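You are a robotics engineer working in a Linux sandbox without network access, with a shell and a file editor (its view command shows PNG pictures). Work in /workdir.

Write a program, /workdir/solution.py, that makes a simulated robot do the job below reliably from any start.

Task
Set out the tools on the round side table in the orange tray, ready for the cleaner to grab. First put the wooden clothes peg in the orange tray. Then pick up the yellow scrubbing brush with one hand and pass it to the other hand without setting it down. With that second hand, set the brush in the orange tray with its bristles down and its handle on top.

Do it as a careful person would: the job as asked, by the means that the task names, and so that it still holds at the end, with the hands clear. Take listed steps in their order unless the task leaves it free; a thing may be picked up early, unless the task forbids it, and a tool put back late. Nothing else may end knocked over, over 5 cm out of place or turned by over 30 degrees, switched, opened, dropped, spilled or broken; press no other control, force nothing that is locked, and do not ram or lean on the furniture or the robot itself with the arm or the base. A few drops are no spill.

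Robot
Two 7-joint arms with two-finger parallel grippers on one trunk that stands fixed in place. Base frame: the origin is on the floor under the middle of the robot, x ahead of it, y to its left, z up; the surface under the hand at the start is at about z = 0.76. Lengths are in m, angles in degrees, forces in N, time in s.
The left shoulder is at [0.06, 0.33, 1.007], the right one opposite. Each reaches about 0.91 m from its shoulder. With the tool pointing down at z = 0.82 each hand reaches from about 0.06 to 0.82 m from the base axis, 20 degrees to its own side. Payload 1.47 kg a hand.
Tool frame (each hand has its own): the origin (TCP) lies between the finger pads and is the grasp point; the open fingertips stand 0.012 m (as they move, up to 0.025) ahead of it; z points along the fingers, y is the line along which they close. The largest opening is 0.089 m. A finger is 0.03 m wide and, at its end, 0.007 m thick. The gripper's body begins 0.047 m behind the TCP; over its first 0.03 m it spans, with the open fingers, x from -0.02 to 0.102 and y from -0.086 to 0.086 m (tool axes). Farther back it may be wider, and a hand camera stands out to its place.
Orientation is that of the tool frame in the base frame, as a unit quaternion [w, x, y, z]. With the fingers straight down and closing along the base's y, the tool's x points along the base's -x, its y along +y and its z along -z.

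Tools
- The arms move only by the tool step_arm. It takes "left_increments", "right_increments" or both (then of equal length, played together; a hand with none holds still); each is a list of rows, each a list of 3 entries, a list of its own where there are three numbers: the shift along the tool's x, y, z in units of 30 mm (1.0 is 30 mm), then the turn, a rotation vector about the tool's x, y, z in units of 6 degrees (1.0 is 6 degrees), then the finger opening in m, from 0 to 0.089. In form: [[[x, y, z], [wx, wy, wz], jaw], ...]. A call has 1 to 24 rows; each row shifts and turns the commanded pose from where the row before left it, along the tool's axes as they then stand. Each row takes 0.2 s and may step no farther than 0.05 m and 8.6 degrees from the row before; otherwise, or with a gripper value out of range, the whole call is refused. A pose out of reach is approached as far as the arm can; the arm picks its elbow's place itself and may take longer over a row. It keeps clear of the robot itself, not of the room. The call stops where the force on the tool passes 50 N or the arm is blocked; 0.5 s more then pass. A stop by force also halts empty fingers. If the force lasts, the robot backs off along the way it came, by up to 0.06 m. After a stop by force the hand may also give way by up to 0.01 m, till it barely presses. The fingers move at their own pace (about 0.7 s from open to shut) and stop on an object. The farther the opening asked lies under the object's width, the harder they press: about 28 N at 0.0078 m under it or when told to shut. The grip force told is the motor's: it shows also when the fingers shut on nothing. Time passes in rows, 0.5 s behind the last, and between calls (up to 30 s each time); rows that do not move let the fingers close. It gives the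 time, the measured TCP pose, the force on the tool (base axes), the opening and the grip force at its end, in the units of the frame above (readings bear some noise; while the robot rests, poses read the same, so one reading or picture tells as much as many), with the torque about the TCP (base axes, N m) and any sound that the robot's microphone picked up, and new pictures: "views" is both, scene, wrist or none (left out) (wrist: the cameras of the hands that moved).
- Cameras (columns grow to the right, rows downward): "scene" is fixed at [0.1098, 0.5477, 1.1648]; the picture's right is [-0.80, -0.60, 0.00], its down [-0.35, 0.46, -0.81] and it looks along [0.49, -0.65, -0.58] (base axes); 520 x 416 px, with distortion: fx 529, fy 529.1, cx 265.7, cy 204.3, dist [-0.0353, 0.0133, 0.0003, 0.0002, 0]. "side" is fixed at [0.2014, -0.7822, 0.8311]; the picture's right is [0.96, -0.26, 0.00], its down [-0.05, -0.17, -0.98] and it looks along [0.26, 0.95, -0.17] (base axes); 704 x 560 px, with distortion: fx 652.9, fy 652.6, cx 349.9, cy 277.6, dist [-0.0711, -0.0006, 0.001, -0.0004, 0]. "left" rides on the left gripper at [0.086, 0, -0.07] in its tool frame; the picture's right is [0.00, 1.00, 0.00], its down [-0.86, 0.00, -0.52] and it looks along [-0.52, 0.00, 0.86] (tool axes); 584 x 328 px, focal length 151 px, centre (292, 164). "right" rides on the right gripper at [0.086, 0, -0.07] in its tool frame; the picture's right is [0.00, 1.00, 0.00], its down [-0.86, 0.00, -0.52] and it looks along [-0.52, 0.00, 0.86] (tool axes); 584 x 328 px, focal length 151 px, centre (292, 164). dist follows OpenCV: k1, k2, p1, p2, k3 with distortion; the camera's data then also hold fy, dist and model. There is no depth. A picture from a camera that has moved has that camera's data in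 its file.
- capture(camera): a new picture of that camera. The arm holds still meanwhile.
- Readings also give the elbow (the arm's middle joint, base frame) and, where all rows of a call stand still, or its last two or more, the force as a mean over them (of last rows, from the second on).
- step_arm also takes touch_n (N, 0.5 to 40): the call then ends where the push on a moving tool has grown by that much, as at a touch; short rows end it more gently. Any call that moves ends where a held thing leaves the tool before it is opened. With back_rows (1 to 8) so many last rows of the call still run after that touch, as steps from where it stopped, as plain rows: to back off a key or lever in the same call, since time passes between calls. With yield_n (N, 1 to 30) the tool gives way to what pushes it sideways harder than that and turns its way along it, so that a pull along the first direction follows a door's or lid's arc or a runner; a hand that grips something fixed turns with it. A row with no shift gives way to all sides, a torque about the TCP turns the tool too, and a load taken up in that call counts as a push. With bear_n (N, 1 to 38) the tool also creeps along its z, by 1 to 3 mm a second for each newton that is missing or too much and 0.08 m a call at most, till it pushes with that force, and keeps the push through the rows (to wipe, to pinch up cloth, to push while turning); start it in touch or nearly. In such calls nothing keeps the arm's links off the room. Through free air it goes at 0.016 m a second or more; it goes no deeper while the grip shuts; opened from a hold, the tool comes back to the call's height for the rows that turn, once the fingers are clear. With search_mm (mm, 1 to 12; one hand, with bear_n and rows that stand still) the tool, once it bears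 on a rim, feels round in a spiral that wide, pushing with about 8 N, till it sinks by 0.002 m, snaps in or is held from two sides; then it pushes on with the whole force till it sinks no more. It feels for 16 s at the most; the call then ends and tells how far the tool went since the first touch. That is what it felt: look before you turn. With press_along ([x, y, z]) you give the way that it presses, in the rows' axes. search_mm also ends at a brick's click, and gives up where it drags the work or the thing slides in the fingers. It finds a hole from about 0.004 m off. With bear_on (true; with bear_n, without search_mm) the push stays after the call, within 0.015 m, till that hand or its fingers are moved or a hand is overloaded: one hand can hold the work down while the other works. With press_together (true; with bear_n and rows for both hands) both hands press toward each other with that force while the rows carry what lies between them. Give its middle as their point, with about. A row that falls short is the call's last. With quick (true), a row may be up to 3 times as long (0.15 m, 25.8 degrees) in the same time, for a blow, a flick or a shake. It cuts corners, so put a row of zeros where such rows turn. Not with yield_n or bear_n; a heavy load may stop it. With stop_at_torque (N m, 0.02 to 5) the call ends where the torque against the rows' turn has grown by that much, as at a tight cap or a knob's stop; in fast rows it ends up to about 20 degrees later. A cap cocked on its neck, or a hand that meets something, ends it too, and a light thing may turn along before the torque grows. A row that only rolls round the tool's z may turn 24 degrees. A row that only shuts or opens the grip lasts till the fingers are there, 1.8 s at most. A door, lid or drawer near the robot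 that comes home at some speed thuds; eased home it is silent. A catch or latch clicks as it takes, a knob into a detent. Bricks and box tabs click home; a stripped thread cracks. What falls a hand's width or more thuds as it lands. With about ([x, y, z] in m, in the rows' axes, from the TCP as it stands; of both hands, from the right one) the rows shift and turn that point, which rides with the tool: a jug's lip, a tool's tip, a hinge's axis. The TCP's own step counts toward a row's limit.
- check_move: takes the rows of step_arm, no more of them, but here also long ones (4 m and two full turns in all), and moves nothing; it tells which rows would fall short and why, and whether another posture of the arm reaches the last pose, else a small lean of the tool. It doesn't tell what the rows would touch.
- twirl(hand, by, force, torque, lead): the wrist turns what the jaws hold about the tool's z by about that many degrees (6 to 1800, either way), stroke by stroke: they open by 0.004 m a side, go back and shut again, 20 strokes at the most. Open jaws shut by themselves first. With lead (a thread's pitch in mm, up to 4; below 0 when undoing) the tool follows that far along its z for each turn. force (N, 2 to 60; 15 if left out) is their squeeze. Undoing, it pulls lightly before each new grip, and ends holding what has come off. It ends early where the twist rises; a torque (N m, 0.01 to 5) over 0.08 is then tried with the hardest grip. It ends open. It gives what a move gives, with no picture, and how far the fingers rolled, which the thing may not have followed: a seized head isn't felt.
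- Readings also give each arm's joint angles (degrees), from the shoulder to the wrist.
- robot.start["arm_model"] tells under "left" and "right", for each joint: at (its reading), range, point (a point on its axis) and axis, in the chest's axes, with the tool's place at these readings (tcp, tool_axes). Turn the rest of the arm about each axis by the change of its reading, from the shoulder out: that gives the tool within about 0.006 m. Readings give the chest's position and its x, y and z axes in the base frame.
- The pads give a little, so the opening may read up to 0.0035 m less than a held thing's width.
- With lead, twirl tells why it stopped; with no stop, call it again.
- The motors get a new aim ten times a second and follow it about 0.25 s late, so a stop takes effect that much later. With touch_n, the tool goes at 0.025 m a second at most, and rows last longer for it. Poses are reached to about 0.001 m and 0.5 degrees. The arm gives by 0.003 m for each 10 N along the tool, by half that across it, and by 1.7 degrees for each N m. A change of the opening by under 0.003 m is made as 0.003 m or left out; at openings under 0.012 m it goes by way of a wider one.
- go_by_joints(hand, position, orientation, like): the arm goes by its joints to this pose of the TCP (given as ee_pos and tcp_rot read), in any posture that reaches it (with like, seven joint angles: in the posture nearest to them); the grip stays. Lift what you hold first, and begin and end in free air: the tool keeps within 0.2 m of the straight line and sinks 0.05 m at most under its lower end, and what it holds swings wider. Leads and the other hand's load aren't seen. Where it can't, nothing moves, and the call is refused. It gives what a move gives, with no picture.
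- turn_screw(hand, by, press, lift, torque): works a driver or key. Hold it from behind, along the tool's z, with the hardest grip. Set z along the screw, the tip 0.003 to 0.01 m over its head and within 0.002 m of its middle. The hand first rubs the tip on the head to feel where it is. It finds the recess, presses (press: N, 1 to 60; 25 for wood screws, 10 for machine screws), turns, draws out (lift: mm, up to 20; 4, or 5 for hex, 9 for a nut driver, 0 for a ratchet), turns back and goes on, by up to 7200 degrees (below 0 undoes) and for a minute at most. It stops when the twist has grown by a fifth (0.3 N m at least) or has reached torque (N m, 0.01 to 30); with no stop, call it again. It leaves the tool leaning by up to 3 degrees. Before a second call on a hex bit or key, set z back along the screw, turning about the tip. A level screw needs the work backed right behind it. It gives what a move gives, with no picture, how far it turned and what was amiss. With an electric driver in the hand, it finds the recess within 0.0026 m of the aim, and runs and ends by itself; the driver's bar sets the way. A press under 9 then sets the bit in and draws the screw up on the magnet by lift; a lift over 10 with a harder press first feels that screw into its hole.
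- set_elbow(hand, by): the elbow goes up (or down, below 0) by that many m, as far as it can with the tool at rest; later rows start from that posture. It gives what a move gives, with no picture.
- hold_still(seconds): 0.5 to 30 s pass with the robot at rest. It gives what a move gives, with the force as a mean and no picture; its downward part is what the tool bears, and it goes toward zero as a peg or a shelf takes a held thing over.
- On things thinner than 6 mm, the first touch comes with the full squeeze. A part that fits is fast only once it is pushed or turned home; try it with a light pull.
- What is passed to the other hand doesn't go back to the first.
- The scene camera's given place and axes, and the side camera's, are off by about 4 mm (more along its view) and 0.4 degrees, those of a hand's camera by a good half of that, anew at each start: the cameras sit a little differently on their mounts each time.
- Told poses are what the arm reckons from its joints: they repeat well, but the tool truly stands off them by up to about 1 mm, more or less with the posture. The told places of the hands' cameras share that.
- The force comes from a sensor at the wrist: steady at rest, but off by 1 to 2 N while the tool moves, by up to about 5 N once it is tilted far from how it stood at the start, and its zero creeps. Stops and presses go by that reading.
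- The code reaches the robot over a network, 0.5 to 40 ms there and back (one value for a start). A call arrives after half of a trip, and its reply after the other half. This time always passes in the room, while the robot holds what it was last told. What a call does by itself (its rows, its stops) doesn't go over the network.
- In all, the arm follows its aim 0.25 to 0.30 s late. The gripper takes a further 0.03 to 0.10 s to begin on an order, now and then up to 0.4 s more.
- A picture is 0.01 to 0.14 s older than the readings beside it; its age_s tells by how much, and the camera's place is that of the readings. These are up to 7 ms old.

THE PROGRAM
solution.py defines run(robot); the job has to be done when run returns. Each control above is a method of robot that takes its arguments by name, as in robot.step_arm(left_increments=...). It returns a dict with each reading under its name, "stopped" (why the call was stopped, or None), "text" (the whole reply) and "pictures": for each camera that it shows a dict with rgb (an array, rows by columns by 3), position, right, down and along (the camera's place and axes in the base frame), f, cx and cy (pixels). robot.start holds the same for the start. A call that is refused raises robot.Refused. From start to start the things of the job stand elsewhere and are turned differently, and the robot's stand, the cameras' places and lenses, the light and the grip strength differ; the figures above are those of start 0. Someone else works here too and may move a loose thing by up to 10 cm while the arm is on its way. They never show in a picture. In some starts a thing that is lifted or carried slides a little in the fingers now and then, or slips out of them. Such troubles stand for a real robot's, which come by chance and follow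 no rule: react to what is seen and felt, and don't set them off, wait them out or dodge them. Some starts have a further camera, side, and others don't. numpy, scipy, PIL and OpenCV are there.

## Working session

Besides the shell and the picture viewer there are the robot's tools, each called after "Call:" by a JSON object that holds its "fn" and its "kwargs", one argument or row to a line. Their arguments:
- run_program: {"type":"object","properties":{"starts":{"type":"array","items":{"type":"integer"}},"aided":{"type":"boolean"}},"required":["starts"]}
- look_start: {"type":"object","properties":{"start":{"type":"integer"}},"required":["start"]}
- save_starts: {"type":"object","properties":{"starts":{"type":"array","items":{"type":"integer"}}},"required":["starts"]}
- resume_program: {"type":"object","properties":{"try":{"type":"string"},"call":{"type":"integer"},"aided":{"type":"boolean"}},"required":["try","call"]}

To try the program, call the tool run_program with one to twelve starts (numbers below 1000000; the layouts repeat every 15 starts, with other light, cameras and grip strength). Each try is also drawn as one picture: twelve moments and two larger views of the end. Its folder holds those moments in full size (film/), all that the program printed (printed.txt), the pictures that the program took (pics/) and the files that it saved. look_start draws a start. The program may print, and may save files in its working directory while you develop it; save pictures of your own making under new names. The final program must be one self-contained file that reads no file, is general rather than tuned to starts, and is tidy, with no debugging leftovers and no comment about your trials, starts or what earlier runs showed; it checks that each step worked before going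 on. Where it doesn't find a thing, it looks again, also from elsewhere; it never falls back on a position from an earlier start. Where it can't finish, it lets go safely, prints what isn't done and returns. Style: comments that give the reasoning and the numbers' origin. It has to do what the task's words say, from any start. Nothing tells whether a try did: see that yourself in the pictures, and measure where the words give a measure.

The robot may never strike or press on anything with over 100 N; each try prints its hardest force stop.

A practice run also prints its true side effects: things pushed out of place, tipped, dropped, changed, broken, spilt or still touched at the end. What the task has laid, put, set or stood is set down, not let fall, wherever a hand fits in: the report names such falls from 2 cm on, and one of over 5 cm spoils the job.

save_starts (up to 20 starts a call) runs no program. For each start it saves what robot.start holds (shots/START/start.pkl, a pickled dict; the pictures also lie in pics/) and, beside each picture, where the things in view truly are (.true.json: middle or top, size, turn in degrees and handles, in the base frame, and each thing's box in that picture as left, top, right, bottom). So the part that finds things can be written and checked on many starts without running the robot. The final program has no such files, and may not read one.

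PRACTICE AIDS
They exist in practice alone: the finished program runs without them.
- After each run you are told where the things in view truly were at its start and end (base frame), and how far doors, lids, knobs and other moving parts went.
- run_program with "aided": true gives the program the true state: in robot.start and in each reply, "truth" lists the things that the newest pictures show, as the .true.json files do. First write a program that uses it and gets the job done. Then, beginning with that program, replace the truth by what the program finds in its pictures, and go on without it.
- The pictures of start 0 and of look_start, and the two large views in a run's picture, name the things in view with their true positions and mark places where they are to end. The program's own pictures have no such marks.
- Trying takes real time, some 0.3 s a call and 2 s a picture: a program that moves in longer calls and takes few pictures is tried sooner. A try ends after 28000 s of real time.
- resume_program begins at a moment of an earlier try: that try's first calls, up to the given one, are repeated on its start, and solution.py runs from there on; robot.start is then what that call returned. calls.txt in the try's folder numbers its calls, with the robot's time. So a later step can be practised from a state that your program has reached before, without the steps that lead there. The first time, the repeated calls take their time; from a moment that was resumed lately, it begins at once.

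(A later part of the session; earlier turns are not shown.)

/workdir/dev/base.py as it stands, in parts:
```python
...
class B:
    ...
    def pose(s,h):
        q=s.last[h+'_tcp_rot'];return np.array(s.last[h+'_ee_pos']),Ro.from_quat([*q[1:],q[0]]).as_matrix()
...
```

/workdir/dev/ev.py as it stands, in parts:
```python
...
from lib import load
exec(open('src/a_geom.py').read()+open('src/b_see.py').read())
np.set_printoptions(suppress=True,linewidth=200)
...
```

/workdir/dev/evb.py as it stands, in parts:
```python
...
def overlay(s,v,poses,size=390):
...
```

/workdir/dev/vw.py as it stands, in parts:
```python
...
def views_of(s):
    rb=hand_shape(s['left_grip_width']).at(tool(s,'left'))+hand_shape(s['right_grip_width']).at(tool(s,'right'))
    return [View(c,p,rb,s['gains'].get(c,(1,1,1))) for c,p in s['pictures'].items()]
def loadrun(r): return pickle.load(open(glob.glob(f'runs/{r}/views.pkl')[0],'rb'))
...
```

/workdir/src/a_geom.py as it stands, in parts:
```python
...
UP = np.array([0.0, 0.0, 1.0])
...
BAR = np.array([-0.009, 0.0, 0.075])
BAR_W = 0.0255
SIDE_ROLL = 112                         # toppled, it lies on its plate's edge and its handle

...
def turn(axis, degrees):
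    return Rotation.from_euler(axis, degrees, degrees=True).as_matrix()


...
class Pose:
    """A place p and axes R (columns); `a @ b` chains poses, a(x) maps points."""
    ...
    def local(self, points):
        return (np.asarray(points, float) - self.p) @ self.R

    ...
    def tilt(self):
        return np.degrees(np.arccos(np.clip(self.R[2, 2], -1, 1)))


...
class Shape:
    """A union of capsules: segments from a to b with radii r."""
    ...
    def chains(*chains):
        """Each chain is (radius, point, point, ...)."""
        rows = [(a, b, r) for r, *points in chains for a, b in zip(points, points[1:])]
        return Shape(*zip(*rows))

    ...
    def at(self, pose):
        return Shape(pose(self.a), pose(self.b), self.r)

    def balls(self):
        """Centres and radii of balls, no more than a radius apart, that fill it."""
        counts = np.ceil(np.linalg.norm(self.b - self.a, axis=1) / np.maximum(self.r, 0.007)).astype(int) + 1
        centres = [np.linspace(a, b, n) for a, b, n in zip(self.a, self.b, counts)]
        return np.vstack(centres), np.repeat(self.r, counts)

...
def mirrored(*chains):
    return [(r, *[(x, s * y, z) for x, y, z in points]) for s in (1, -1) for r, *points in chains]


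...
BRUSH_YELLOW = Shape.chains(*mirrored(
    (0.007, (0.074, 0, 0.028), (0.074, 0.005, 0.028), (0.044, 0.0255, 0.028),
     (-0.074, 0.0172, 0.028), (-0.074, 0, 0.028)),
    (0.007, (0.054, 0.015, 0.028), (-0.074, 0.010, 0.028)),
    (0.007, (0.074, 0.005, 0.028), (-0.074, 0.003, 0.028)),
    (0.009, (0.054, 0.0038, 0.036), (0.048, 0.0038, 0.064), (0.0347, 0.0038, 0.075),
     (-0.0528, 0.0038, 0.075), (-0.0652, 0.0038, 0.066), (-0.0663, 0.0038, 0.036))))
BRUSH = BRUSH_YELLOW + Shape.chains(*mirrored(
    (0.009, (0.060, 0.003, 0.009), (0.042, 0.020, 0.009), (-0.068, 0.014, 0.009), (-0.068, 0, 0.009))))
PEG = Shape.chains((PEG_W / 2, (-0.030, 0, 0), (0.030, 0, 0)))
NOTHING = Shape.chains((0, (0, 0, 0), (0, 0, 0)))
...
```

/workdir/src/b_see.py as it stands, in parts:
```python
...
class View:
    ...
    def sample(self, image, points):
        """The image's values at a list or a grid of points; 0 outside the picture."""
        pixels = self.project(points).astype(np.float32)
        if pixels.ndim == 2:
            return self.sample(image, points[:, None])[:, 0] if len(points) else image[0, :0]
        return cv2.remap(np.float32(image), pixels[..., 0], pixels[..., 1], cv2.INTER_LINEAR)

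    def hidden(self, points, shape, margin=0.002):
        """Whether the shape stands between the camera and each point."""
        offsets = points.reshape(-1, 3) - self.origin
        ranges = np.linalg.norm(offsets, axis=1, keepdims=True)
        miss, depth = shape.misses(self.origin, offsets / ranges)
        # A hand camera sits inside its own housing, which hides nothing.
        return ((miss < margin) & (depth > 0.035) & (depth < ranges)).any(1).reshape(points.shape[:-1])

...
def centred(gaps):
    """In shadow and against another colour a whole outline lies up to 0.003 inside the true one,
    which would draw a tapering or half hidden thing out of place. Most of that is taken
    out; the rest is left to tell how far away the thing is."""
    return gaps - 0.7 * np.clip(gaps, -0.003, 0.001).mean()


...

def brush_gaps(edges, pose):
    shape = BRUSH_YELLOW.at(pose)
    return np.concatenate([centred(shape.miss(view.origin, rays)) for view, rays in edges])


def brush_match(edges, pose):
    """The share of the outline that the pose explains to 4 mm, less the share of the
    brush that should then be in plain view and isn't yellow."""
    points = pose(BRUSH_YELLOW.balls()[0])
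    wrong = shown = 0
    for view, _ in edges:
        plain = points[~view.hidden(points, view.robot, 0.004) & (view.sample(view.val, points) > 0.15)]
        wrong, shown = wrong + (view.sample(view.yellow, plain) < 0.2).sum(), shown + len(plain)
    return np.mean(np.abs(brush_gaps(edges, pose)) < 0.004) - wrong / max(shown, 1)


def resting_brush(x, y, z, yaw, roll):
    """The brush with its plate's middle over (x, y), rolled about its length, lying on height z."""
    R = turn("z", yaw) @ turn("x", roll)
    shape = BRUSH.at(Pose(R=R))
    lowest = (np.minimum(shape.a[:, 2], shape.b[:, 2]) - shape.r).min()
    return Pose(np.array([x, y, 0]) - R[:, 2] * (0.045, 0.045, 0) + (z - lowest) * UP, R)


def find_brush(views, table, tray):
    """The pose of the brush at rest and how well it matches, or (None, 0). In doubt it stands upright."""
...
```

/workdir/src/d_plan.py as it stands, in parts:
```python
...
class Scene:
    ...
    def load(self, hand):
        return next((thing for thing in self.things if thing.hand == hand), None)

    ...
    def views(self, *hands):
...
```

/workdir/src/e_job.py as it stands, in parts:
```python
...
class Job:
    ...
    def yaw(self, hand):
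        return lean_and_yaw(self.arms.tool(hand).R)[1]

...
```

View /workdir/runs/016_start200/film.png

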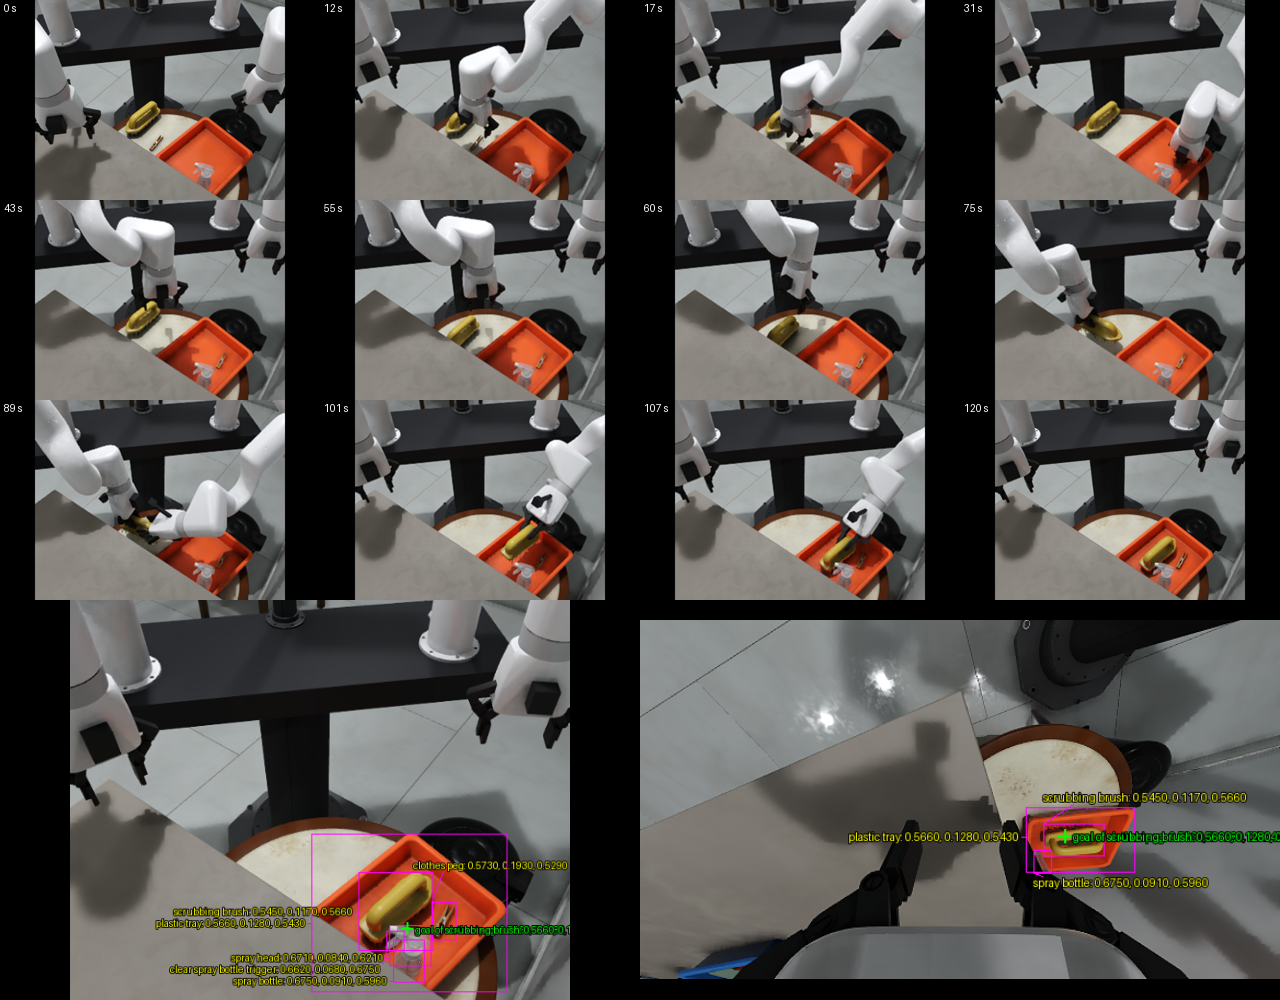

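```bash
cd /workdir && cp solution.py dev/final_v1.py && grep -n -B12 -A25 DROP runs/015_start130/log.txt | cut -c1-170 | head -70; cat dev/vw.py dev/evb.py dev/lib.py
```

```text
118-  88.4   #79 r 5 [449, -124, 724] y235 l15 w 59.8 F [0, 0, 0] [-26, 33, 42, 139, -70, 12, -158] e 1.23 
119-  88.4   dock r c0.0 [449, -124, 724] y235 l15 jaw 0.06 room 49 cpu0.1
120-  88.4 put_in_tray brush
121-  88.4   view 16
122-  88.4     find_tray lr None
123-  88.4     find_held_brush lr err[-2, -1, 4] y0 t2/2 m0.93 was err[-2, -1, 4] y-0 t1/2
124-  88.4     find_peg lr err[4, -13, 0] y-48 t0/0 s0.00
125-  91.4   #83 r 9 [451, -289, 840] y205 l0 w 59.8 F [0, 0, 0] [-87, 33, 94, 140, -44, 52, -166] e 1.25 
126-  91.4   dock r c0.0 [450, -290, 840] y205 l0 jaw 0.06 room 51 cpu0.2
127-  94.9   #85 l 12 [532, 69, 689] y279 l45 w 34.3 F [0, 0, 0] [-35, 64, 52, 126, 5, -1, -93] e 1.11 
128-  96.4   #86 r 0 [450, -289, 840] y205 l0 w 59.8 F [0, 0, 1] [-87, 33, 94, 140, -44, 52, -166] e 1.25 
129-  97.4   #87 l 1 [532, 69, 689] y279 l45 w 0.0 F [0, 0, 0] [-35, 64, 52, 126, 5, -1, -93] e 1.11 
130:  97.4 DROP 10 18
131-  97.4 SETBACK the left hand stopped on its way
132-  97.4 pick left brush
133- 101.9   #89 l 18 [467, -28, 720] y180 l0 w 0.0 F [0, 0, 0] [17, 40, 25, 110, -28, 36, -120] e 1.2 
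134- 101.9   dock l c0.0 [468, -28, 721] y180 l0 jaw 0.0 room 131 cpu0.2
135- 103.3   #90 l 1 [467, -29, 720] y180 l0 w 88.7 F [0, 0, 0] [17, 40, 25, 110, -28, 36, -120] e 1.2 
136- 103.3   view 17
137- 103.3     find_tray lr err[-2, 6, -22] y0 t0/0
138- 103.3     find_brush lr err[-3, 3, -1] y2 t112/106 m0.57
139- 103.3     find_peg lr err[-1, 3, 0] y-0 t0/0 s0.59
140- 103.3     find_peg lr err[-1, 4, 0] y1 t0/0 s0.60
141- 106.8   #94 l 7 [573, 107, 741] y180 l0 w 88.7 F [0, 0, 0] [0, 40, 26, 106, -25, 41, -140] e 1.2 
142- 106.8   dock l c0.0 [573, 107, 741] y180 l0 jaw 0.089 room 69 cpu0.1
143- 106.8   view 18
144- 106.8     find_tray lr err[-1, 6, -22] y0 t0/0
145- 106.8     find_brush lr err[-4, 5, -1] y2 t112/106 m0.28
146- 106.8     find_peg lr err[0, 4, 0] y2 t0/0 s0.86
147- 109.4   #98 l 5 [508, 101, 740] y150 l1 w 88.7 F [0, 0, 0] [-5, 33, 32, 120, -30, 35, -162] e 1.23 
148- 109.4   dock l c0.0 [508, 102, 741] y150 l0 jaw 0.089 room 125 cpu0.1
149- 109.4   view 19
150- 109.4     find_tray lr err[-1, 6, -22] y0 t0/0
151- 109.4     find_brush lr err[-4, 4, -1] y2 t112/106 m0.45
152- 109.4     find_peg lr err[0, 4, 0] y1 t0/0 s0.85
153- 112.7   #102 l 9 [440, -97, 691] y140 l25 w 88.7 F [0, 0, 0] [50, 42, -9, 115, -65, -4, -110] e 1.19 
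154- 112.7   dock l c0.0 [438, -98, 691] y140 l25 jaw 0.089 room 131 cpu0.1
155- 112.7   view 20
import sys,pickle,glob;sys.path.insert(0,'dev')
exec(''.join(open(f).read() for f in sorted(glob.glob('src/*.py'))))
np.set_printoptions(suppress=True,linewidth=200)
def tool(s,h):
    q=s[h+'_tcp_rot'];return Pose(s[h+'_ee_pos'],Rotation.from_quat([*q[1:],q[0]]).as_matrix())
def views_of(s):
    rb=hand_shape(s['left_grip_width']).at(tool(s,'left'))+hand_shape(s['right_grip_width']).at(tool(s,'right'))
    return [View(c,p,rb,s['gains'].get(c,(1,1,1))) for c,p in s['pictures'].items()]
def loadrun(r): return pickle.load(open(glob.glob(f'runs/{r}/views.pkl')[0],'rb'))
if __name__=='__main__':
    # vw.py mask name run:view:cam ...
    mask,name=sys.argv[1:3];ims=[]
    for a in sys.argv[3:]:
        r,k,c=a.split(':');s=loadrun(r)[int(k)];v=[v for v in views_of(s) if v.hand[0]==c][0]
        im=np.ascontiguousarray(s['pictures'][v.hand]['rgb'][:,:,2::-1]);m=cv2.cvtColor(np.uint8(getattr(v,mask)*255),cv2.COLOR_GRAY2BGR)
        if name=='all':ims.append(np.hstack([im,m]));continue
        t=[t for n,t in s['truth'].items() if name in n][0];P=np.array(t['centre']);px=v.project(P[None])[0]
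        h=max(20,int((.06 if name=='peg' else .12)*v.f/((P-v.origin)@v.axes[2])));f=lambda i:cv2.resize(cv2.getRectSubPix(i,(2*h,2*h),tuple(map(float,px))),(260,260),interpolation=cv2.INTER_CUBIC)
        ims.append(np.vstack([f(im),f(m)]))
    if name=='all':out=np.vstack(ims)
    else:
        while len(ims)>6 and len(ims)%6:ims.append(ims[0]*0)
        out=np.vstack([np.hstack(ims[i:i+6]) for i in range(0,len(ims),6)])
    cv2.imwrite('dev/m1.png',out)
import sys;sys.path.insert(0,'dev')
exec(open('dev/vw.py').read().split("if __name__")[0])
def true_brush(s):
    t=s['truth']['scrubbing brush'];c=np.array(t['centre'])
    return Pose(c-(0,0,.042),turn('z',t['yaw'])),t['tilt']
def overlay(s,v,poses,size=390):
    im=np.ascontiguousarray(s['pictures'][v.hand]['rgb'][:,:,2::-1]);im=np.uint8(255*(im/255)**.7)
    K=2;im=cv2.resize(im,None,fx=K,fy=K,interpolation=cv2.INTER_CUBIC)
    h,w=v.val.shape;yy,xx=np.mgrid[:h,:w];rays=v.rays(np.c_[xx.ravel(),yy.ravel()].astype(float))
    for P,col in zip(poses,((0,255,0),(255,0,255))):
        m=cv2.resize(BRUSH_YELLOW.at(P).miss(v.origin,rays).reshape(h,w).astype(np.float32),None,fx=K,fy=K)<0
        cs,_=cv2.findContours(np.uint8(m),cv2.RETR_LIST,cv2.CHAIN_APPROX_NONE);cv2.drawContours(im,cs,-1,col,1)
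        if col[1]:x,y,bw,bh=cv2.boundingRect(np.uint8(m))
    e,_=brush_edges([v],poses[0]((0,0,.05)),.15)
    for _,r in e:
        for p in v.project(v.origin+r):cv2.circle(im,tuple(np.int32(p*K+K/2-.5)),1,(0,0,255),-1)
    n=int(max(bw,bh)*1.2)+10
    return cv2.resize(cv2.getRectSubPix(im,(n,n),(x+bw/2,y+bh/2)),(size,size),interpolation=cv2.INTER_AREA if n>size else cv2.INTER_CUBIC)
if __name__=='__main__':
    ims=[]
    for a in sys.argv[1:]:
        r,k,c=a.split(':');s=loadrun(r)[int(k)];v=[v for v in views_of(s) if v.hand[0]==c][0]
        P,t=true_brush(s);ims.append(overlay(s,v,[P]))
    while len(ims)>4 and len(ims)%4:ims.append(ims[0]*0)
    cv2.imwrite('dev/m1.png',np.vstack([np.hstack(ims[i:i+4]) for i in range(0,len(ims),4)]))
import pickle,json,glob,cv2,numpy as np
def load(i):
    s=pickle.load(open(f'/workdir/shots/{i}/start.pkl','rb'))
    T={}
    for f in glob.glob(f'/workdir/shots/{i}/pics/*.true.json'):
        for t in json.load(open(f))['things']: T[t['name']]=t
    if i>=15:T={**load(i%15)[1],**T}
    return s,T
def axes(c): 
    return np.array([c['right'],c['down'],c['along']],float)
def proj(c,P):
    q=(np.asarray(P,float)-c['position'])@axes(c).T
    x=q[...,0]/q[...,2];y=q[...,1]/q[...,2]
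    if 'dist' in c:
        k1,k2,p1,p2,k3=c['dist'];r2=x*x+y*y;k=1+k1*r2+k2*r2*r2+k3*r2**3
        x,y=x*k+2*p1*x*y+p2*(r2+2*x*x),y*k+p1*(r2+2*y*y)+2*p2*x*y
    return np.stack([c['f']*x+c['cx'],c.get('fy',c['f'])*y+c['cy']],-1)
def ray(c,uv):
    K=np.array([[c['f'],0,c['cx']],[0,c.get('fy',c['f']),c['cy']],[0,0,1.]])
    n=cv2.undistortPoints(np.array(uv,float).reshape(-1,1,2),K,np.array(c.get('dist',np.zeros(5)),float)).reshape(-1,2)
    return np.c_[n,np.ones(len(n))]@axes(c)
def onplane(c,uv,z):
    d=ray(c,uv);p=np.array(c['position']);return p+d*((z-p[2])/d[:,2:3])
def plane_view(c,o,ex,ey,w,h,res):
    gx,gy=np.meshgrid(np.arange(w)*res,np.arange(h)*res)
    P=np.array(o)+gx[...,None]*np.array(ex)+gy[...,None]*np.array(ey)
    uv=proj(c,P).astype(np.float32)
    return cv2.remap(np.ascontiguousarray(c['rgb'][:,:,::-1]),uv[...,0],uv[...,1],cv2.INTER_CUBIC)
```

```bash
cd /workdir && export OMP_NUM_THREADS=1 && cat > dev/evtop.py <<'EOF'
import sys;sys.path.insert(0,'dev')
exec(open('dev/evb.py').read().split("if __name__")[0])
ims=[]
for a in sys.argv[1:]:
    r,k=a.split(':');s=loadrun(r)[int(k)];vs=views_of(s)
    P,m=find_brush(vs,s['table'],Pose(*s['tray']))
    t=s['truth']['scrubbing brush'];print(a,round(m,2),round(P.tilt()),round(P.yaw()),np.round((P((0,0,.042))-t['centre'])*1000),t['tilt'],t['yaw'],t['centre'])
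    for v in vs:ims.append(overlay(s,v,[P],300))
while len(ims)>4 and len(ims)%4:ims.append(ims[0]*0)
cv2.imwrite('dev/m1.png',np.vstack([np.hstack(ims[i:i+4]) for i in range(0,len(ims),4)]))
EOF
for s in 130 133 135 136; do echo $s; grep -A400 DROP runs/015_start$s/log.txt | grep -B2 "find_brush" | grep -E "view|find_brush" | paste - - | awk '{print $3,$8,$9,$10,$11,$12,$13}' | head -6; done; python3 -c "
import pickle;s=pickle.load(open('runs/015_start130/views.pkl','rb'))[17];print(s['truth']['scrubbing brush'])"
```

```text
130
17 3, -1] y2 t112/106 m0.57 
18 5, -1] y2 t112/106 m0.28 
19 4, -1] y2 t112/106 m0.45 
20 -3, -1] y-178 t112/106 m0.27 
21 2, -1] y8 t112/106 m0.31 
22 3, -1] y0 t112/106 m0.42 
133
17 -3, -1] y-1 t112/106 m0.87 
lr t112/106 m0.56    
135
21 -2, -1] y-0 t112/106 m0.49 
22 18, 16] y-176 t0/106 m0.36 
23 -6, -1] y-179 t112/106 m0.49 
24 -3, -1] y6 t112/106 m0.39 
25 8, 16] y1 t0/106 m0.41 
26 -2, -1] y1 t112/106 m0.61 
136
17 -1, -1] y-0 t112/106 m0.26 
18 4, 16] y-2 t0/106 m0.21 
19 4, -1] y-10 t112/106 m0.10 
20 0, -1] y-5 t112/106 m0.08 
21 0, 16] y175 t0/106 m0.32 
22 12, 16] y-9 t0/106 m0.23 
{'name': 'scrubbing brush', 'centre': [0.413, 0.0, 0.547], 'size': [0.163, 0.063, 0.084], 'yaw': -103.0, 'tilt': 106, 'foot_top_z': [0.5, 0.594], 'handles': [[0.384, 0.016, 0.537]]}
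```

```bash
cd /workdir && export OMP_NUM_THREADS=1 && python3 dev/evtop.py 015_start130:17 015_start130:19 015_start133:17 015_start135:21 015_start136:17 015_start136:19
```

```text
Traceback (most recent call last):
  File "/workdir/dev/evtop.py", line 2, in <module>
    exec(open('dev/evb.py').read().split("if __name__")[0])
    ~~~~^^^^^^^^^^^^^^^^^^^^^^^^^^^^^^^^^^^^^^^^^^^^^^^^^^^
  File "<string>", line 2
    exec(open('dev/vw.py').read().split("
                                        ^
SyntaxError: unterminated string literal (detected at line 2)
```

View /workdir/dev/m1.png

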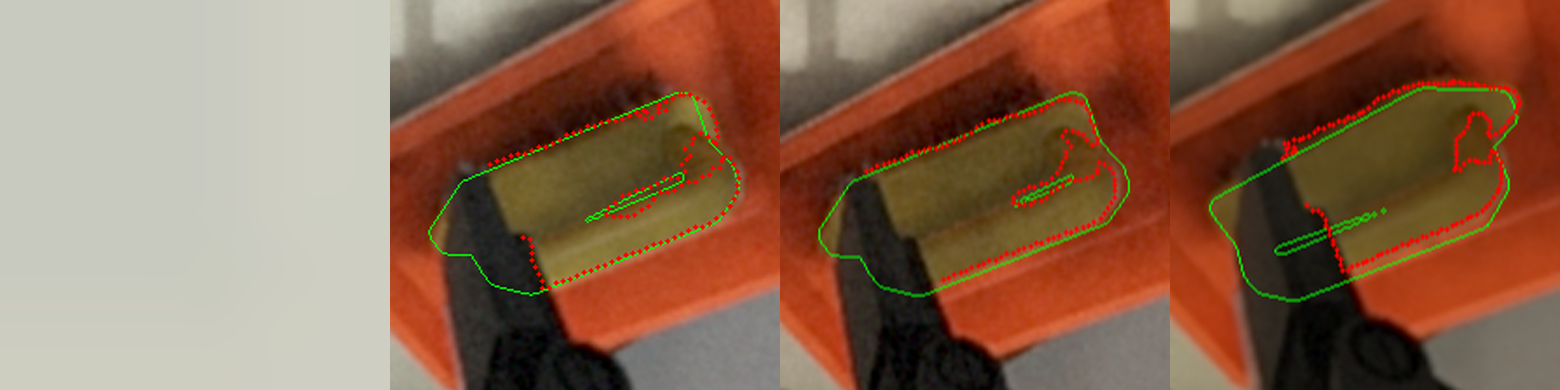

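```bash
cd /workdir && export OMP_NUM_THREADS=1 && sed -i '2s/.*/exec(open("dev\/evb.py").read().rsplit("if __name__",1)[0])/' dev/evtop.py && python3 dev/evtop.py 015_start130:17 015_start130:19 015_start133:17 015_start135:21 015_start136:17 015_start136:19
```

```text
015_start130:17 0.57 112 -101 [-3.  3. -1.] 106 -103.0 [0.413, 0.0, 0.547]
015_start130:19 0.45 112 -101 [-4.  4. -1.] 106 -103.0 [0.413, 0.0, 0.547]
015_start133:17 0.87 112 107 [-1. -3. -1.] 106 108.0 [0.455, 0.016, 0.547]
015_start135:21 0.49 112 -101 [-5. -2. -1.] 106 -101.0 [0.402, 0.011, 0.547]
015_start136:17 0.26 112 105 [ 4. -1. -1.] 106 105.0 [0.673, 0.134, 0.55]
015_start136:19 0.1 112 95 [11.  4. -1.] 106 105.0 [0.673, 0.134, 0.55]
```

View /workdir/dev/m1.png

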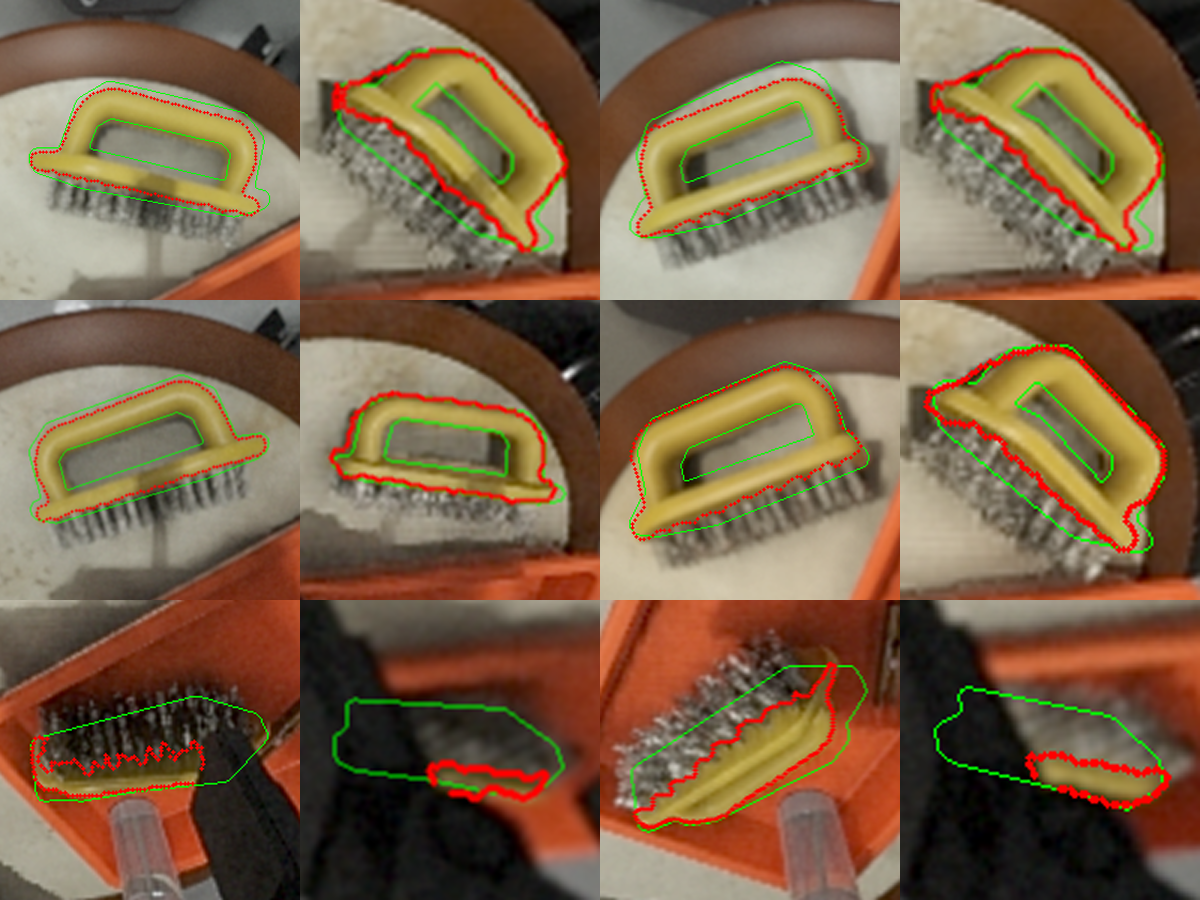

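```bash
cd /workdir && grep -E "DROP|SETBACK|pick|pass_|put_in|held|  #" runs/015_start137/log.txt | sed -n '28,95p' | cut -c1-200; grep -l "slipped\|left the tool\|leaves the tool" runs/*/log.txt
```

```text
  58.8   #53 r 1 [487, -91, 607] y134 l15 w 25.7 F [0, 0, -1] [-18, 70, 53, 112, -96, 60, -42] e 1.08 
  58.8 pass_brush
  58.8     find_held_brush lr err[-3, 3, 4] y0 t1/0 m0.87 was err[0, -2, 0] y1 t0/0
  64.3   #57 r 17 [486, -84, 651] y230 l16 w 34.1 F [0, 0, 0] [-34, 67, 55, 122, -99, 36, -140] e 1.09 
  65.8   #58 r 0 [486, -84, 651] y229 l16 w 34.1 F [0, 0, 0] [-34, 67, 55, 122, -99, 36, -140] e 1.09 
  66.9   #59 r 1 [486, -84, 651] y229 l16 w 0.0 F [0, 0, 0] [-34, 67, 55, 122, -99, 36, -140] e 1.09 
  66.9 DROP 15 19
  66.9 SETBACK the right hand stopped on its way
  66.9 pick right brush
  69.4   #61 r 9 [496, 4, 720] y180 l0 w 0.0 F [0, 0, 0] [-15, 65, 64, 104, -68, 61, -103] e 1.11 
  70.7   #62 r 1 [496, 4, 721] y180 l0 w 88.7 F [0, 0, 0] [-15, 65, 64, 104, -69, 61, -103] e 1.11 
  73.8   #66 r 6 [458, -105, 682] y214 l15 w 88.7 F [0, 0, 0] [-38, 58, 58, 131, -100, 37, -120] e 1.14 
  74.7   #69 r 1 [459, -104, 684] y213 l15 w 88.7 F [0, 0, 0] [-38, 58, 58, 131, -100, 38, -119] e 1.14 
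  75.8   #70 r 1 [459, -104, 684] y213 l15 w 60.1 F [0, 0, 0] [-38, 58, 58, 131, -100, 38, -119] e 1.14 
  78.6   #71 r 11 [470, -96, 634] y213 l15 w 60.1 F [0, 0, 0] [-32, 66, 52, 124, -107, 38, -116] e 1.1 
  80.7   #73 r 8 [479, -90, 596] y214 l15 w 60.1 F [0, 0, 0] [-29, 72, 49, 118, -111, 38, -116] e 1.07 
  81.9   #75 r 1 [479, -90, 596] y214 l15 w 25.7 F [0, -1, 2] [-29, 72, 49, 118, -111, 38, -116] e 1.07 
  82.6   #76 r 1 [478, -91, 607] y214 l15 w 25.7 F [0, 0, -1] [-30, 70, 50, 120, -109, 38, -116] e 1.07 
  82.6 pass_brush
  82.6     find_held_brush lr err[-2, 0, 1] y0 t1/0 m0.75 was err[1, 1, 0] y0 t0/0
  85.3   #80 r 6 [482, -90, 645] y224 l16 w 0.0 F [0, 0, 0] [-33, 66, 53, 123, -102, 35, -132] e 1.1 stopped in row 4 (right hand): the held thing left the tool; the commanded pose is now the measured
  85.3 SETBACK the right hand stopped on its way
  88.4   #82 r 12 [449, -290, 840] y205 l0 w 0.0 F [0, 0, 0] [-86, 42, 95, 139, -52, 58, -161] e 1.23 
runs/014_start122/log.txt
runs/015_start137/log.txt
```

```bash
cd /workdir && cat dev/slides.py dev/summ.py; for r in 011 012 013 014; do python3 dev/slides.py $r; done 2>&1 | cut -c1-200 | head -70
```

```text
import sys;sys.path.insert(0,'dev')
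exec(open("dev/evb.py").read().rsplit("if __name__",1)[0])
for r in sorted(glob.glob(f'runs/{sys.argv[1]}*/views.pkl')):
    S=pickle.load(open(r,'rb'));out=[]
    for j,n in enumerate(('clothes peg','scrubbing brush')):
        last=None
        for k,s in enumerate(S):
            hand,hold,pose=s['things'][j];t=s['truth'].get(n)
            if t is None:continue
            c=np.array(t['centre'])
            cur=(hand,tool(s,hand).local(c) if hand else c,t['tilt'],c)
            if last and last[0]==hand and (not hand or (c!=last[3]).any()):
                d=(cur[1]-last[1])*1e3
                if np.linalg.norm(d)>4.5:out.append(f"{n[-5:]}@{s['t']:.0f} {hand} {d.round().astype(int).tolist()} t{cur[2]}")
            last=cur
    for n in('plastic tray','spray bottle'):
        C=[s['truth'][n]['centre'] for s in S if n in s['truth']];d=np.linalg.norm(np.subtract(C[-1],C[0]))*1e3
        if d>1.5:out.append(f"{n} {d:.0f}mm")
    if out:print(r[5:-10],'; '.join(out))
import sys,glob,re
for d in sorted(glob.glob(f'runs/{sys.argv[1]}*'),key=lambda d:(d[:8],int(d.split('start')[1]))):
    try:L=open(d+'/log.txt').read().split('\n')
    except OSError:continue
    out=[];stage=''
    for l in L:
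        w=l.split()
        if len(w)<2:continue
        if w[1] in('pick','pass_brush','put_in_tray'):stage=w[1][:4]+(w[-1][0] if w[1]!='pass_brush' else '')
        if w[1]=='SETBACK':out.append(f"[{w[0]} {' '.join(w[2:])}]")
        if w[1]=='check':out.append(f"chk@{w[0]}")
        if 'stopped' in l and 'as much as' not in l and 'changed by' not in l and w[1][0]=='#':out.append(f"STOP@{w[0]}")
        if 'sound' in l or 'heard' in l:out.append(f"snd@{w[0]}")
        m=re.search(r'room (-?\d+)',l)
        if m and int(m[1])<6:out.append(f"room{m[1]}@{stage}")
        m=re.search(r'(find_peg|find_brush|refit_brush|find_held_brush) (\w+) err\[(-?\d+), (-?\d+), (-?\d+)\] y(-?\d+) t(\d+)/(\d+) [sm](-?[\d.]+)',l)
        if m:
            e=max(abs(int(m[k])) for k in(3,4,5));sc=float(m[9]);ok=sc>(.45 if 'peg' in m[1] else .6)
            if ok and (e>7 or abs(int(m[6]))>7 or abs(int(m[7])-int(m[8]))>7):out.append(f"{m[1][5:]}:{e}mm,y{m[6]},t{m[7]}/{m[8]},s{sc}@{w[0]}")
            if not ok and 'brush' in m[1] and stage not in('pickp','put_p'):out.append(f"low {m[1][5:]} {sc}@{w[0]}")
        if 'find_tray' in l and 'err' in l and max(map(abs,eval(re.search(r'\[.*?\]',l)[0])[:2]))>7:out.append('tray '+' '.join(w[3:]))
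        if 'find_bottle' in l and ('None' in l or max(map(abs,eval(re.search(r'\[.*?\]',l)[0])[:2]))>6):out.append('bottle '+' '.join(w[3:]))
    print(d[5:],L[-2].split()[0],' '.join(out))
011_start5 brush@84 left [-6, -2, 4] t5
011_start6 brush@18 None [50, 35, 0] t0
011_start7 brush@52 None [30, -49, 0] t0
012_start1 brush@62 None [55, 5, 0] t0
012_start93 brush@93 left [-7, 0, 5] t4
013_start100 brush@88 left [-10, -1, 3] t11
013_start104 brush@54 None [-50, 12, 0] t0; brush@103 left [-4, -1, 3] t3
013_start106 brush@95 left [-4, 0, 3] t1
013_start107 brush@15 None [-57, 47, 0] t0
013_start109 brush@82 left [-4, -1, 8] t2; plastic tray 4mm; spray bottle 4mm
013_start111 brush@24 None [55, -41, 0] t0; brush@104 right [4, 0, 18] t4
014_start111 brush@75 right [2, -1, 5] t1
014_start112 s peg@20 None [13, -68, 0] t0
014_start113 brush@85 left [-8, -1, 4] t1
014_start114 brush@46 None [43, -27, 0] t0; brush@48 None [37, -23, 0] t0; brush@67 right [5, 2, 7] t3; brush@94 left [-4, 0, 4] t2
014_start118 brush@13 None [-30, 45, 0] t0
014_start121 s peg@16 None [62, 22, 0] t0; brush@109 left [-7, 0, 5] t2
014_start122 brush@103 left [-6, 1, 4] t2
```

```bash
cd /workdir && grep -B8 -A3 "left the tool" runs/014_start122/log.txt | cut -c1-220; cat runs/014_start122/printed.txt; grep -A22 "put_in_tray brush" runs/014_start120/log.txt | cut -c1-200; tail -5 runs/015_start137/calls.txt | cut -c1-300
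```

```text
  54.1     refit_brush r err[1, -1, 0] y-1 t0/0 m0.97
  55.3   #52 r 1 [486, -91, 596] y134 l15 w 25.5 F [0, 0, 1] [-16, 71, 51, 112, -96, 59, -41] e 1.07 
  56.0   #53 r 1 [486, -92, 608] y134 l15 w 25.5 F [0, 0, -1] [-17, 69, 52, 113, -95, 59, -41] e 1.08 
  56.0 pass_brush
  56.0   view 12
  56.0     find_tray lr err[-2, 4, -22] y0 t0/0
  56.0     find_held_brush lr err[-2, 2, 2] y-1 t1/0 m0.91 was err[2, 0, 0] y-1 t0/0
  56.0     find_peg lr err[0, -6, 0] y0 t0/0 s0.62
  58.1   #57 r 19 [486, -91, 650] y151 l12 w 0.0 F [0, 0, 0] [-23, 64, 56, 118, -91, 56, -60] e 1.11 stopped in row 5 (right hand): the held thing left the tool; the commanded pose is now the measured one
  58.1 SETBACK the right hand stopped on its way
  58.1 pick right brush
  59.8   #59 r 5 [492, 8, 721] y180 l0 w 0.0 F [0, 0, 0] [-17, 68, 68, 104, -72, 64, -101] e 1.1 
Setback: the right hand stopped on its way.
Setback: the brush slipped out.
Done.
  80.9 put_in_tray brush
  80.9   view 16
  80.9     find_tray lr None
  80.9     find_held_brush lr err[0, -2, 2] y-0 t1/2 m0.96 was err[-1, -3, 2] y-1 t1/2
  80.9     find_peg lr err[19, -17, 0] y-69 t0/0 s0.00
  83.7   #80 r 9 [450, -290, 841] y205 l0 w 60.1 F [0, 0, 0] [-87, 36, 94, 140, -47, 54, -164] e 1.25 
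  83.7   dock r c0.0 [450, -290, 840] y205 l0 jaw 0.06 room 51 cpu0.1
  88.3   #82 l 18 [542, 126, 670] y304 l54 w 26.0 F [0, 0, -2] [-50, 82, 56, 133, 4, -26, -96] e 1.02 
  88.3   dock l c1.2 [542, 126, 599] y304 l54 jaw 0.046 room 21 cpu0.4
  88.3   view 17
  88.3     find_tray lr err[1, -4, -22] y0 t0/0
  88.3     find_held_brush lr err[1, -3, -2] y-0 t3/4 m0.92 was err[3, -3, 3] y1 t0/4
  88.3     find_peg lr err[6, -26, 0] y-11 t0/0 s0.08
  89.9   #86 l 1 [548, 121, 673] y304 l57 w 26.0 F [0, 0, -2] [-52, 87, 57, 133, 3, -26, -100] e 0.99 
  89.9   dock l c0.0 [547, 121, 603] y304 l56 jaw 0.046 room 21 cpu0.3
  95.3   #87 l 24 [547, 122, 602] y304 l57 w 26.0 F [0, 0, 0] [-51, 98, 52, 124, -5, -25, -102] e 0.93 
  96.3   #88 l 6 [547, 122, 601] y304 l56 w 26.0 F [1, 0, 0] [-51, 98, 52, 124, -5, -25, -102] e 0.93 stopped in row 2 (left hand): the force on the tool changed by as much as was asked; the commanded
  97.3   #89 l 1 [546, 121, 601] y304 l56 w 46.3 F [0, 0, 0] [-50, 98, 52, 124, -4, -25, -102] e 0.94 
  98.5   #90 l 3 [546, 121, 673] y304 l56 w 46.3 F [0, 0, 0] [-51, 86, 56, 133, 0, -27, -96] e 1.0 
 104.0   #92 l 24 [571, 98, 741] y180 l0 w 46.3 F [0, 0, 0] [6, 38, 20, 105, -20, 40, -142] e 1.21 
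 104.0   dock l c0.0 [571, 99, 741] y180 l0 jaw 0.046 room 67 cpu0.1
 105.2   #93 l 1 [571, 98, 741] y180 l0 w 88.8 F [0, 0, 0] [6, 38, 20, 105, -20, 40, -142] e 1.21 
 105.2   view 18
78 82.7 s capture
79 84.0 s check_move
80 85.3 s step_arm
81 85.4 s check_move
82 88.4 s step_arm
```

```bash
cd /workdir && export OMP_NUM_THREADS=1 && python3 - <<'EOF'
import re
p='src/a_geom.py';s=open(p).read()
s=s.replace("SIDE_ROLL = 112  ","SIDE_ROLL = 106  ")
s=s.replace("BAR_W = 0.0255\n","BAR_W, BAR_H = 0.0255, 0.018\n")
s=s.replace("""BRUSH = BRUSH_YELLOW + Shape.chains(*mirrored(
    (0.009, (0.060, 0.003, 0.009), (0.042, 0.020, 0.009), (-0.068, 0.014, 0.009), (-0.068, 0, 0.009))))
""","""BRISTLES = Shape.chains(*mirrored(
    (0.009, (0.060, 0.003, 0.009), (0.042, 0.020, 0.009), (-0.064, 0.014, 0.009), (-0.064, 0, 0.009),
     (0.060, 0.003, 0.009))))
BRUSH = BRUSH_YELLOW + BRISTLES
""")
s=s.replace("""    def balls(self):
""","""    def bottom(self):
        return (np.minimum(self.a[:, 2], self.b[:, 2]) - self.r).min()

    def balls(self):
""")
open(p,'w').write(s)
p='src/b_see.py';s=open(p).read()
s=s.replace("""    shape = BRUSH.at(Pose(R=R))
    lowest = (np.minimum(shape.a[:, 2], shape.b[:, 2]) - shape.r).min()
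    return Pose(np.array([x, y, 0]) - R[:, 2] * (0.045, 0.045, 0) + (z - lowest) * UP, R)
""","""    return Pose(np.array([x, y, z - BRUSH.at(Pose(R=R)).bottom()]) - R[:, 2] * (0.045, 0.045, 0), R)
""")
s=s.replace("""def brush_gaps(edges, pose):
    shape = BRUSH_YELLOW.at(pose)
    return np.concatenate([centred(shape.miss(view.origin, rays)) for view, rays in edges])
""","""def brush_gaps(edges, pose):
    def gaps(view, rays):
        miss = BRUSH_YELLOW.at(pose).miss(view.origin, rays)
        if pose.local(view.origin)[2] > 0:
            return miss
        return np.maximum(miss, -BRISTLES.at(pose).miss(view.origin, rays))     # from below, they cut into it

    return np.concatenate([centred(gaps(*edge)) for edge in edges])
""")
s=s.replace("""        plain = points[~view.hidden(points, view.robot, 0.004) & (view.sample(view.val, points) > 0.15)]
""","""        covers = view.robot + BRISTLES.at(pose)
        plain = points[~view.hidden(points, covers, 0.004) & (view.sample(view.val, points) > 0.15)]
""")
open(p,'w').write(s)
EOF
python3 dev/evtop.py 015_start130:17 015_start130:18 015_start130:19 015_start130:20 015_start130:21 015_start130:22 015_start135:22 015_start135:23 015_start135:24 015_start135:25  015_start136:17 015_start136:18 015_start136:19 015_start136:20 015_start136:21 015_start136:22;  python3 dev/evtop.py 015_start130:17 015_start130:19 015_start133:17 015_start135:21 015_start136:17 015_start136:19
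```

```text
015_start130:17 0.87 106 -102 [-3.  1.  2.] 106 -103.0 [0.413, 0.0, 0.547]
015_start130:18 0.65 106 -103 [-2.  3.  2.] 106 -103.0 [0.413, 0.0, 0.547]
015_start130:19 0.71 106 -102 [-2.  3.  2.] 106 -103.0 [0.413, 0.0, 0.547]
015_start130:20 0.46 106 78 [-2. -2.  2.] 106 -103.0 [0.413, 0.0, 0.547]
015_start130:21 0.8 106 -104 [-3.  3.  2.] 106 -103.0 [0.413, 0.0, 0.547]
015_start130:22 0.65 106 -103 [-0.  0.  2.] 106 -103.0 [0.413, 0.0, 0.547]
015_start135:22 0.81 106 -101 [-3. -4.  2.] 106 -101.0 [0.402, 0.011, 0.547]
015_start135:23 0.33 106 -102 [ -7. -20.   2.] 106 -101.0 [0.402, 0.011, 0.547]
015_start135:24 0.81 106 -102 [-3. -3.  2.] 106 -101.0 [0.402, 0.011, 0.547]
015_start135:25 0.76 106 -101 [-3. -3.  2.] 106 -101.0 [0.402, 0.011, 0.547]
015_start136:17 0.52 106 97 [-3.  0.  2.] 106 105.0 [0.673, 0.134, 0.55]
015_start136:18 0.68 106 104 [-2.  5.  2.] 106 105.0 [0.673, 0.134, 0.55]
015_start136:19 0.53 106 -80 [  1. -13.   2.] 106 105.0 [0.673, 0.134, 0.55]
015_start136:20 0.04 106 124 [2. 2. 2.] 106 105.0 [0.673, 0.134, 0.55]
015_start136:21 0.68 106 105 [-1.  5.  2.] 106 105.0 [0.673, 0.134, 0.55]
015_start136:22 0.76 106 -83 [ 0. -4.  2.] 106 105.0 [0.673, 0.134, 0.55]
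015_start130:17 0.87 106 -102 [-3.  1.  2.] 106 -103.0 [0.413, 0.0, 0.547]
015_start130:19 0.71 106 -102 [-2.  3.  2.] 106 -103.0 [0.413, 0.0, 0.547]
015_start133:17 0.73 106 107 [-1. -6.  2.] 106 108.0 [0.455, 0.016, 0.547]
015_start135:21 0.85 106 -101 [-4. -4.  2.] 106 -101.0 [0.402, 0.011, 0.547]
015_start136:17 0.52 106 97 [-3.  0.  2.] 106 105.0 [0.673, 0.134, 0.55]
015_start136:19 0.53 106 -80 [  1. -13.   2.] 106 105.0 [0.673, 0.134, 0.55]
```

```bash
cd /workdir && export OMP_NUM_THREADS=1 && python3 - <<'EOF'
p='src/a_geom.py';s=open(p).read()
s=s.replace("SIDE_ROLL = 106                         # toppled, it lies on its plate's edge and its handle",
"SIDE_ROLL, SIDE_PITCH = 106, 4          # toppled, it lies on its handle and its plate's tapering edge")
open(p,'w').write(s)
p='src/b_see.py';s=open(p).read()
s=s.replace("""    R = turn("z", yaw) @ turn("x", roll)
""","""    R = turn("z", yaw) @ turn("y", -SIDE_PITCH * (abs(roll) > 90)) @ turn("x", roll)
""")
open(p,'w').write(s)
EOF
python3 dev/evtop.py 015_start130:17 015_start130:18 015_start130:19 015_start130:20 015_start130:21 015_start130:22 015_start135:22 015_start135:23 015_start135:24 015_start135:25  015_start136:17 015_start136:18 015_start136:19 015_start136:20 015_start136:21 015_start136:22;  python3 dev/evtop.py 015_start130:20 015_start130:19 015_start133:17 015_start135:23 015_start136:17 015_start136:19
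```

```text
015_start130:17 0.82 106 -103 [-3.  3. -1.] 106 -103.0 [0.413, 0.0, 0.547]
015_start130:18 0.6 106 -102 [-2.  4. -1.] 106 -103.0 [0.413, 0.0, 0.547]
015_start130:19 0.68 106 -102 [-1.  4. -1.] 106 -103.0 [0.413, 0.0, 0.547]
015_start130:20 0.39 106 80 [-1. -2. -1.] 106 -103.0 [0.413, 0.0, 0.547]
015_start130:21 0.82 106 -103 [-3.  3. -1.] 106 -103.0 [0.413, 0.0, 0.547]
015_start130:22 0.66 106 -102 [-1.  2. -1.] 106 -103.0 [0.413, 0.0, 0.547]
015_start135:22 0.8 106 -100 [-3. -3. -1.] 106 -101.0 [0.402, 0.011, 0.547]
015_start135:23 0.36 106 -102 [ -7. -20.  -1.] 106 -101.0 [0.402, 0.011, 0.547]
015_start135:24 0.82 106 -102 [-3. -2. -1.] 106 -101.0 [0.402, 0.011, 0.547]
015_start135:25 0.76 106 -100 [-3. -1. -1.] 106 -101.0 [0.402, 0.011, 0.547]
015_start136:17 0.58 106 101 [-1. -3. -1.] 106 105.0 [0.673, 0.134, 0.55]
015_start136:18 0.64 106 106 [ 0.  3. -1.] 106 105.0 [0.673, 0.134, 0.55]
015_start136:19 0.49 106 107 [-1. -0. -1.] 106 105.0 [0.673, 0.134, 0.55]
015_start136:20 0.52 106 111 [ 4. -1. -1.] 106 105.0 [0.673, 0.134, 0.55]
015_start136:21 0.67 106 106 [ 0.  3. -1.] 106 105.0 [0.673, 0.134, 0.55]
015_start136:22 0.23 0 96 [ 4. 12. 16.] 106 105.0 [0.673, 0.134, 0.55]
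015_start130:20 0.39 106 80 [-1. -2. -1.] 106 -103.0 [0.413, 0.0, 0.547]
015_start130:19 0.68 106 -102 [-1.  4. -1.] 106 -103.0 [0.413, 0.0, 0.547]
015_start133:17 0.89 106 108 [-0. -4. -1.] 106 108.0 [0.455, 0.016, 0.547]
015_start135:23 0.36 106 -102 [ -7. -20.  -1.] 106 -101.0 [0.402, 0.011, 0.547]
015_start136:17 0.58 106 101 [-1. -3. -1.] 106 105.0 [0.673, 0.134, 0.55]
015_start136:19 0.49 106 107 [-1. -0. -1.] 106 105.0 [0.673, 0.134, 0.55]
```

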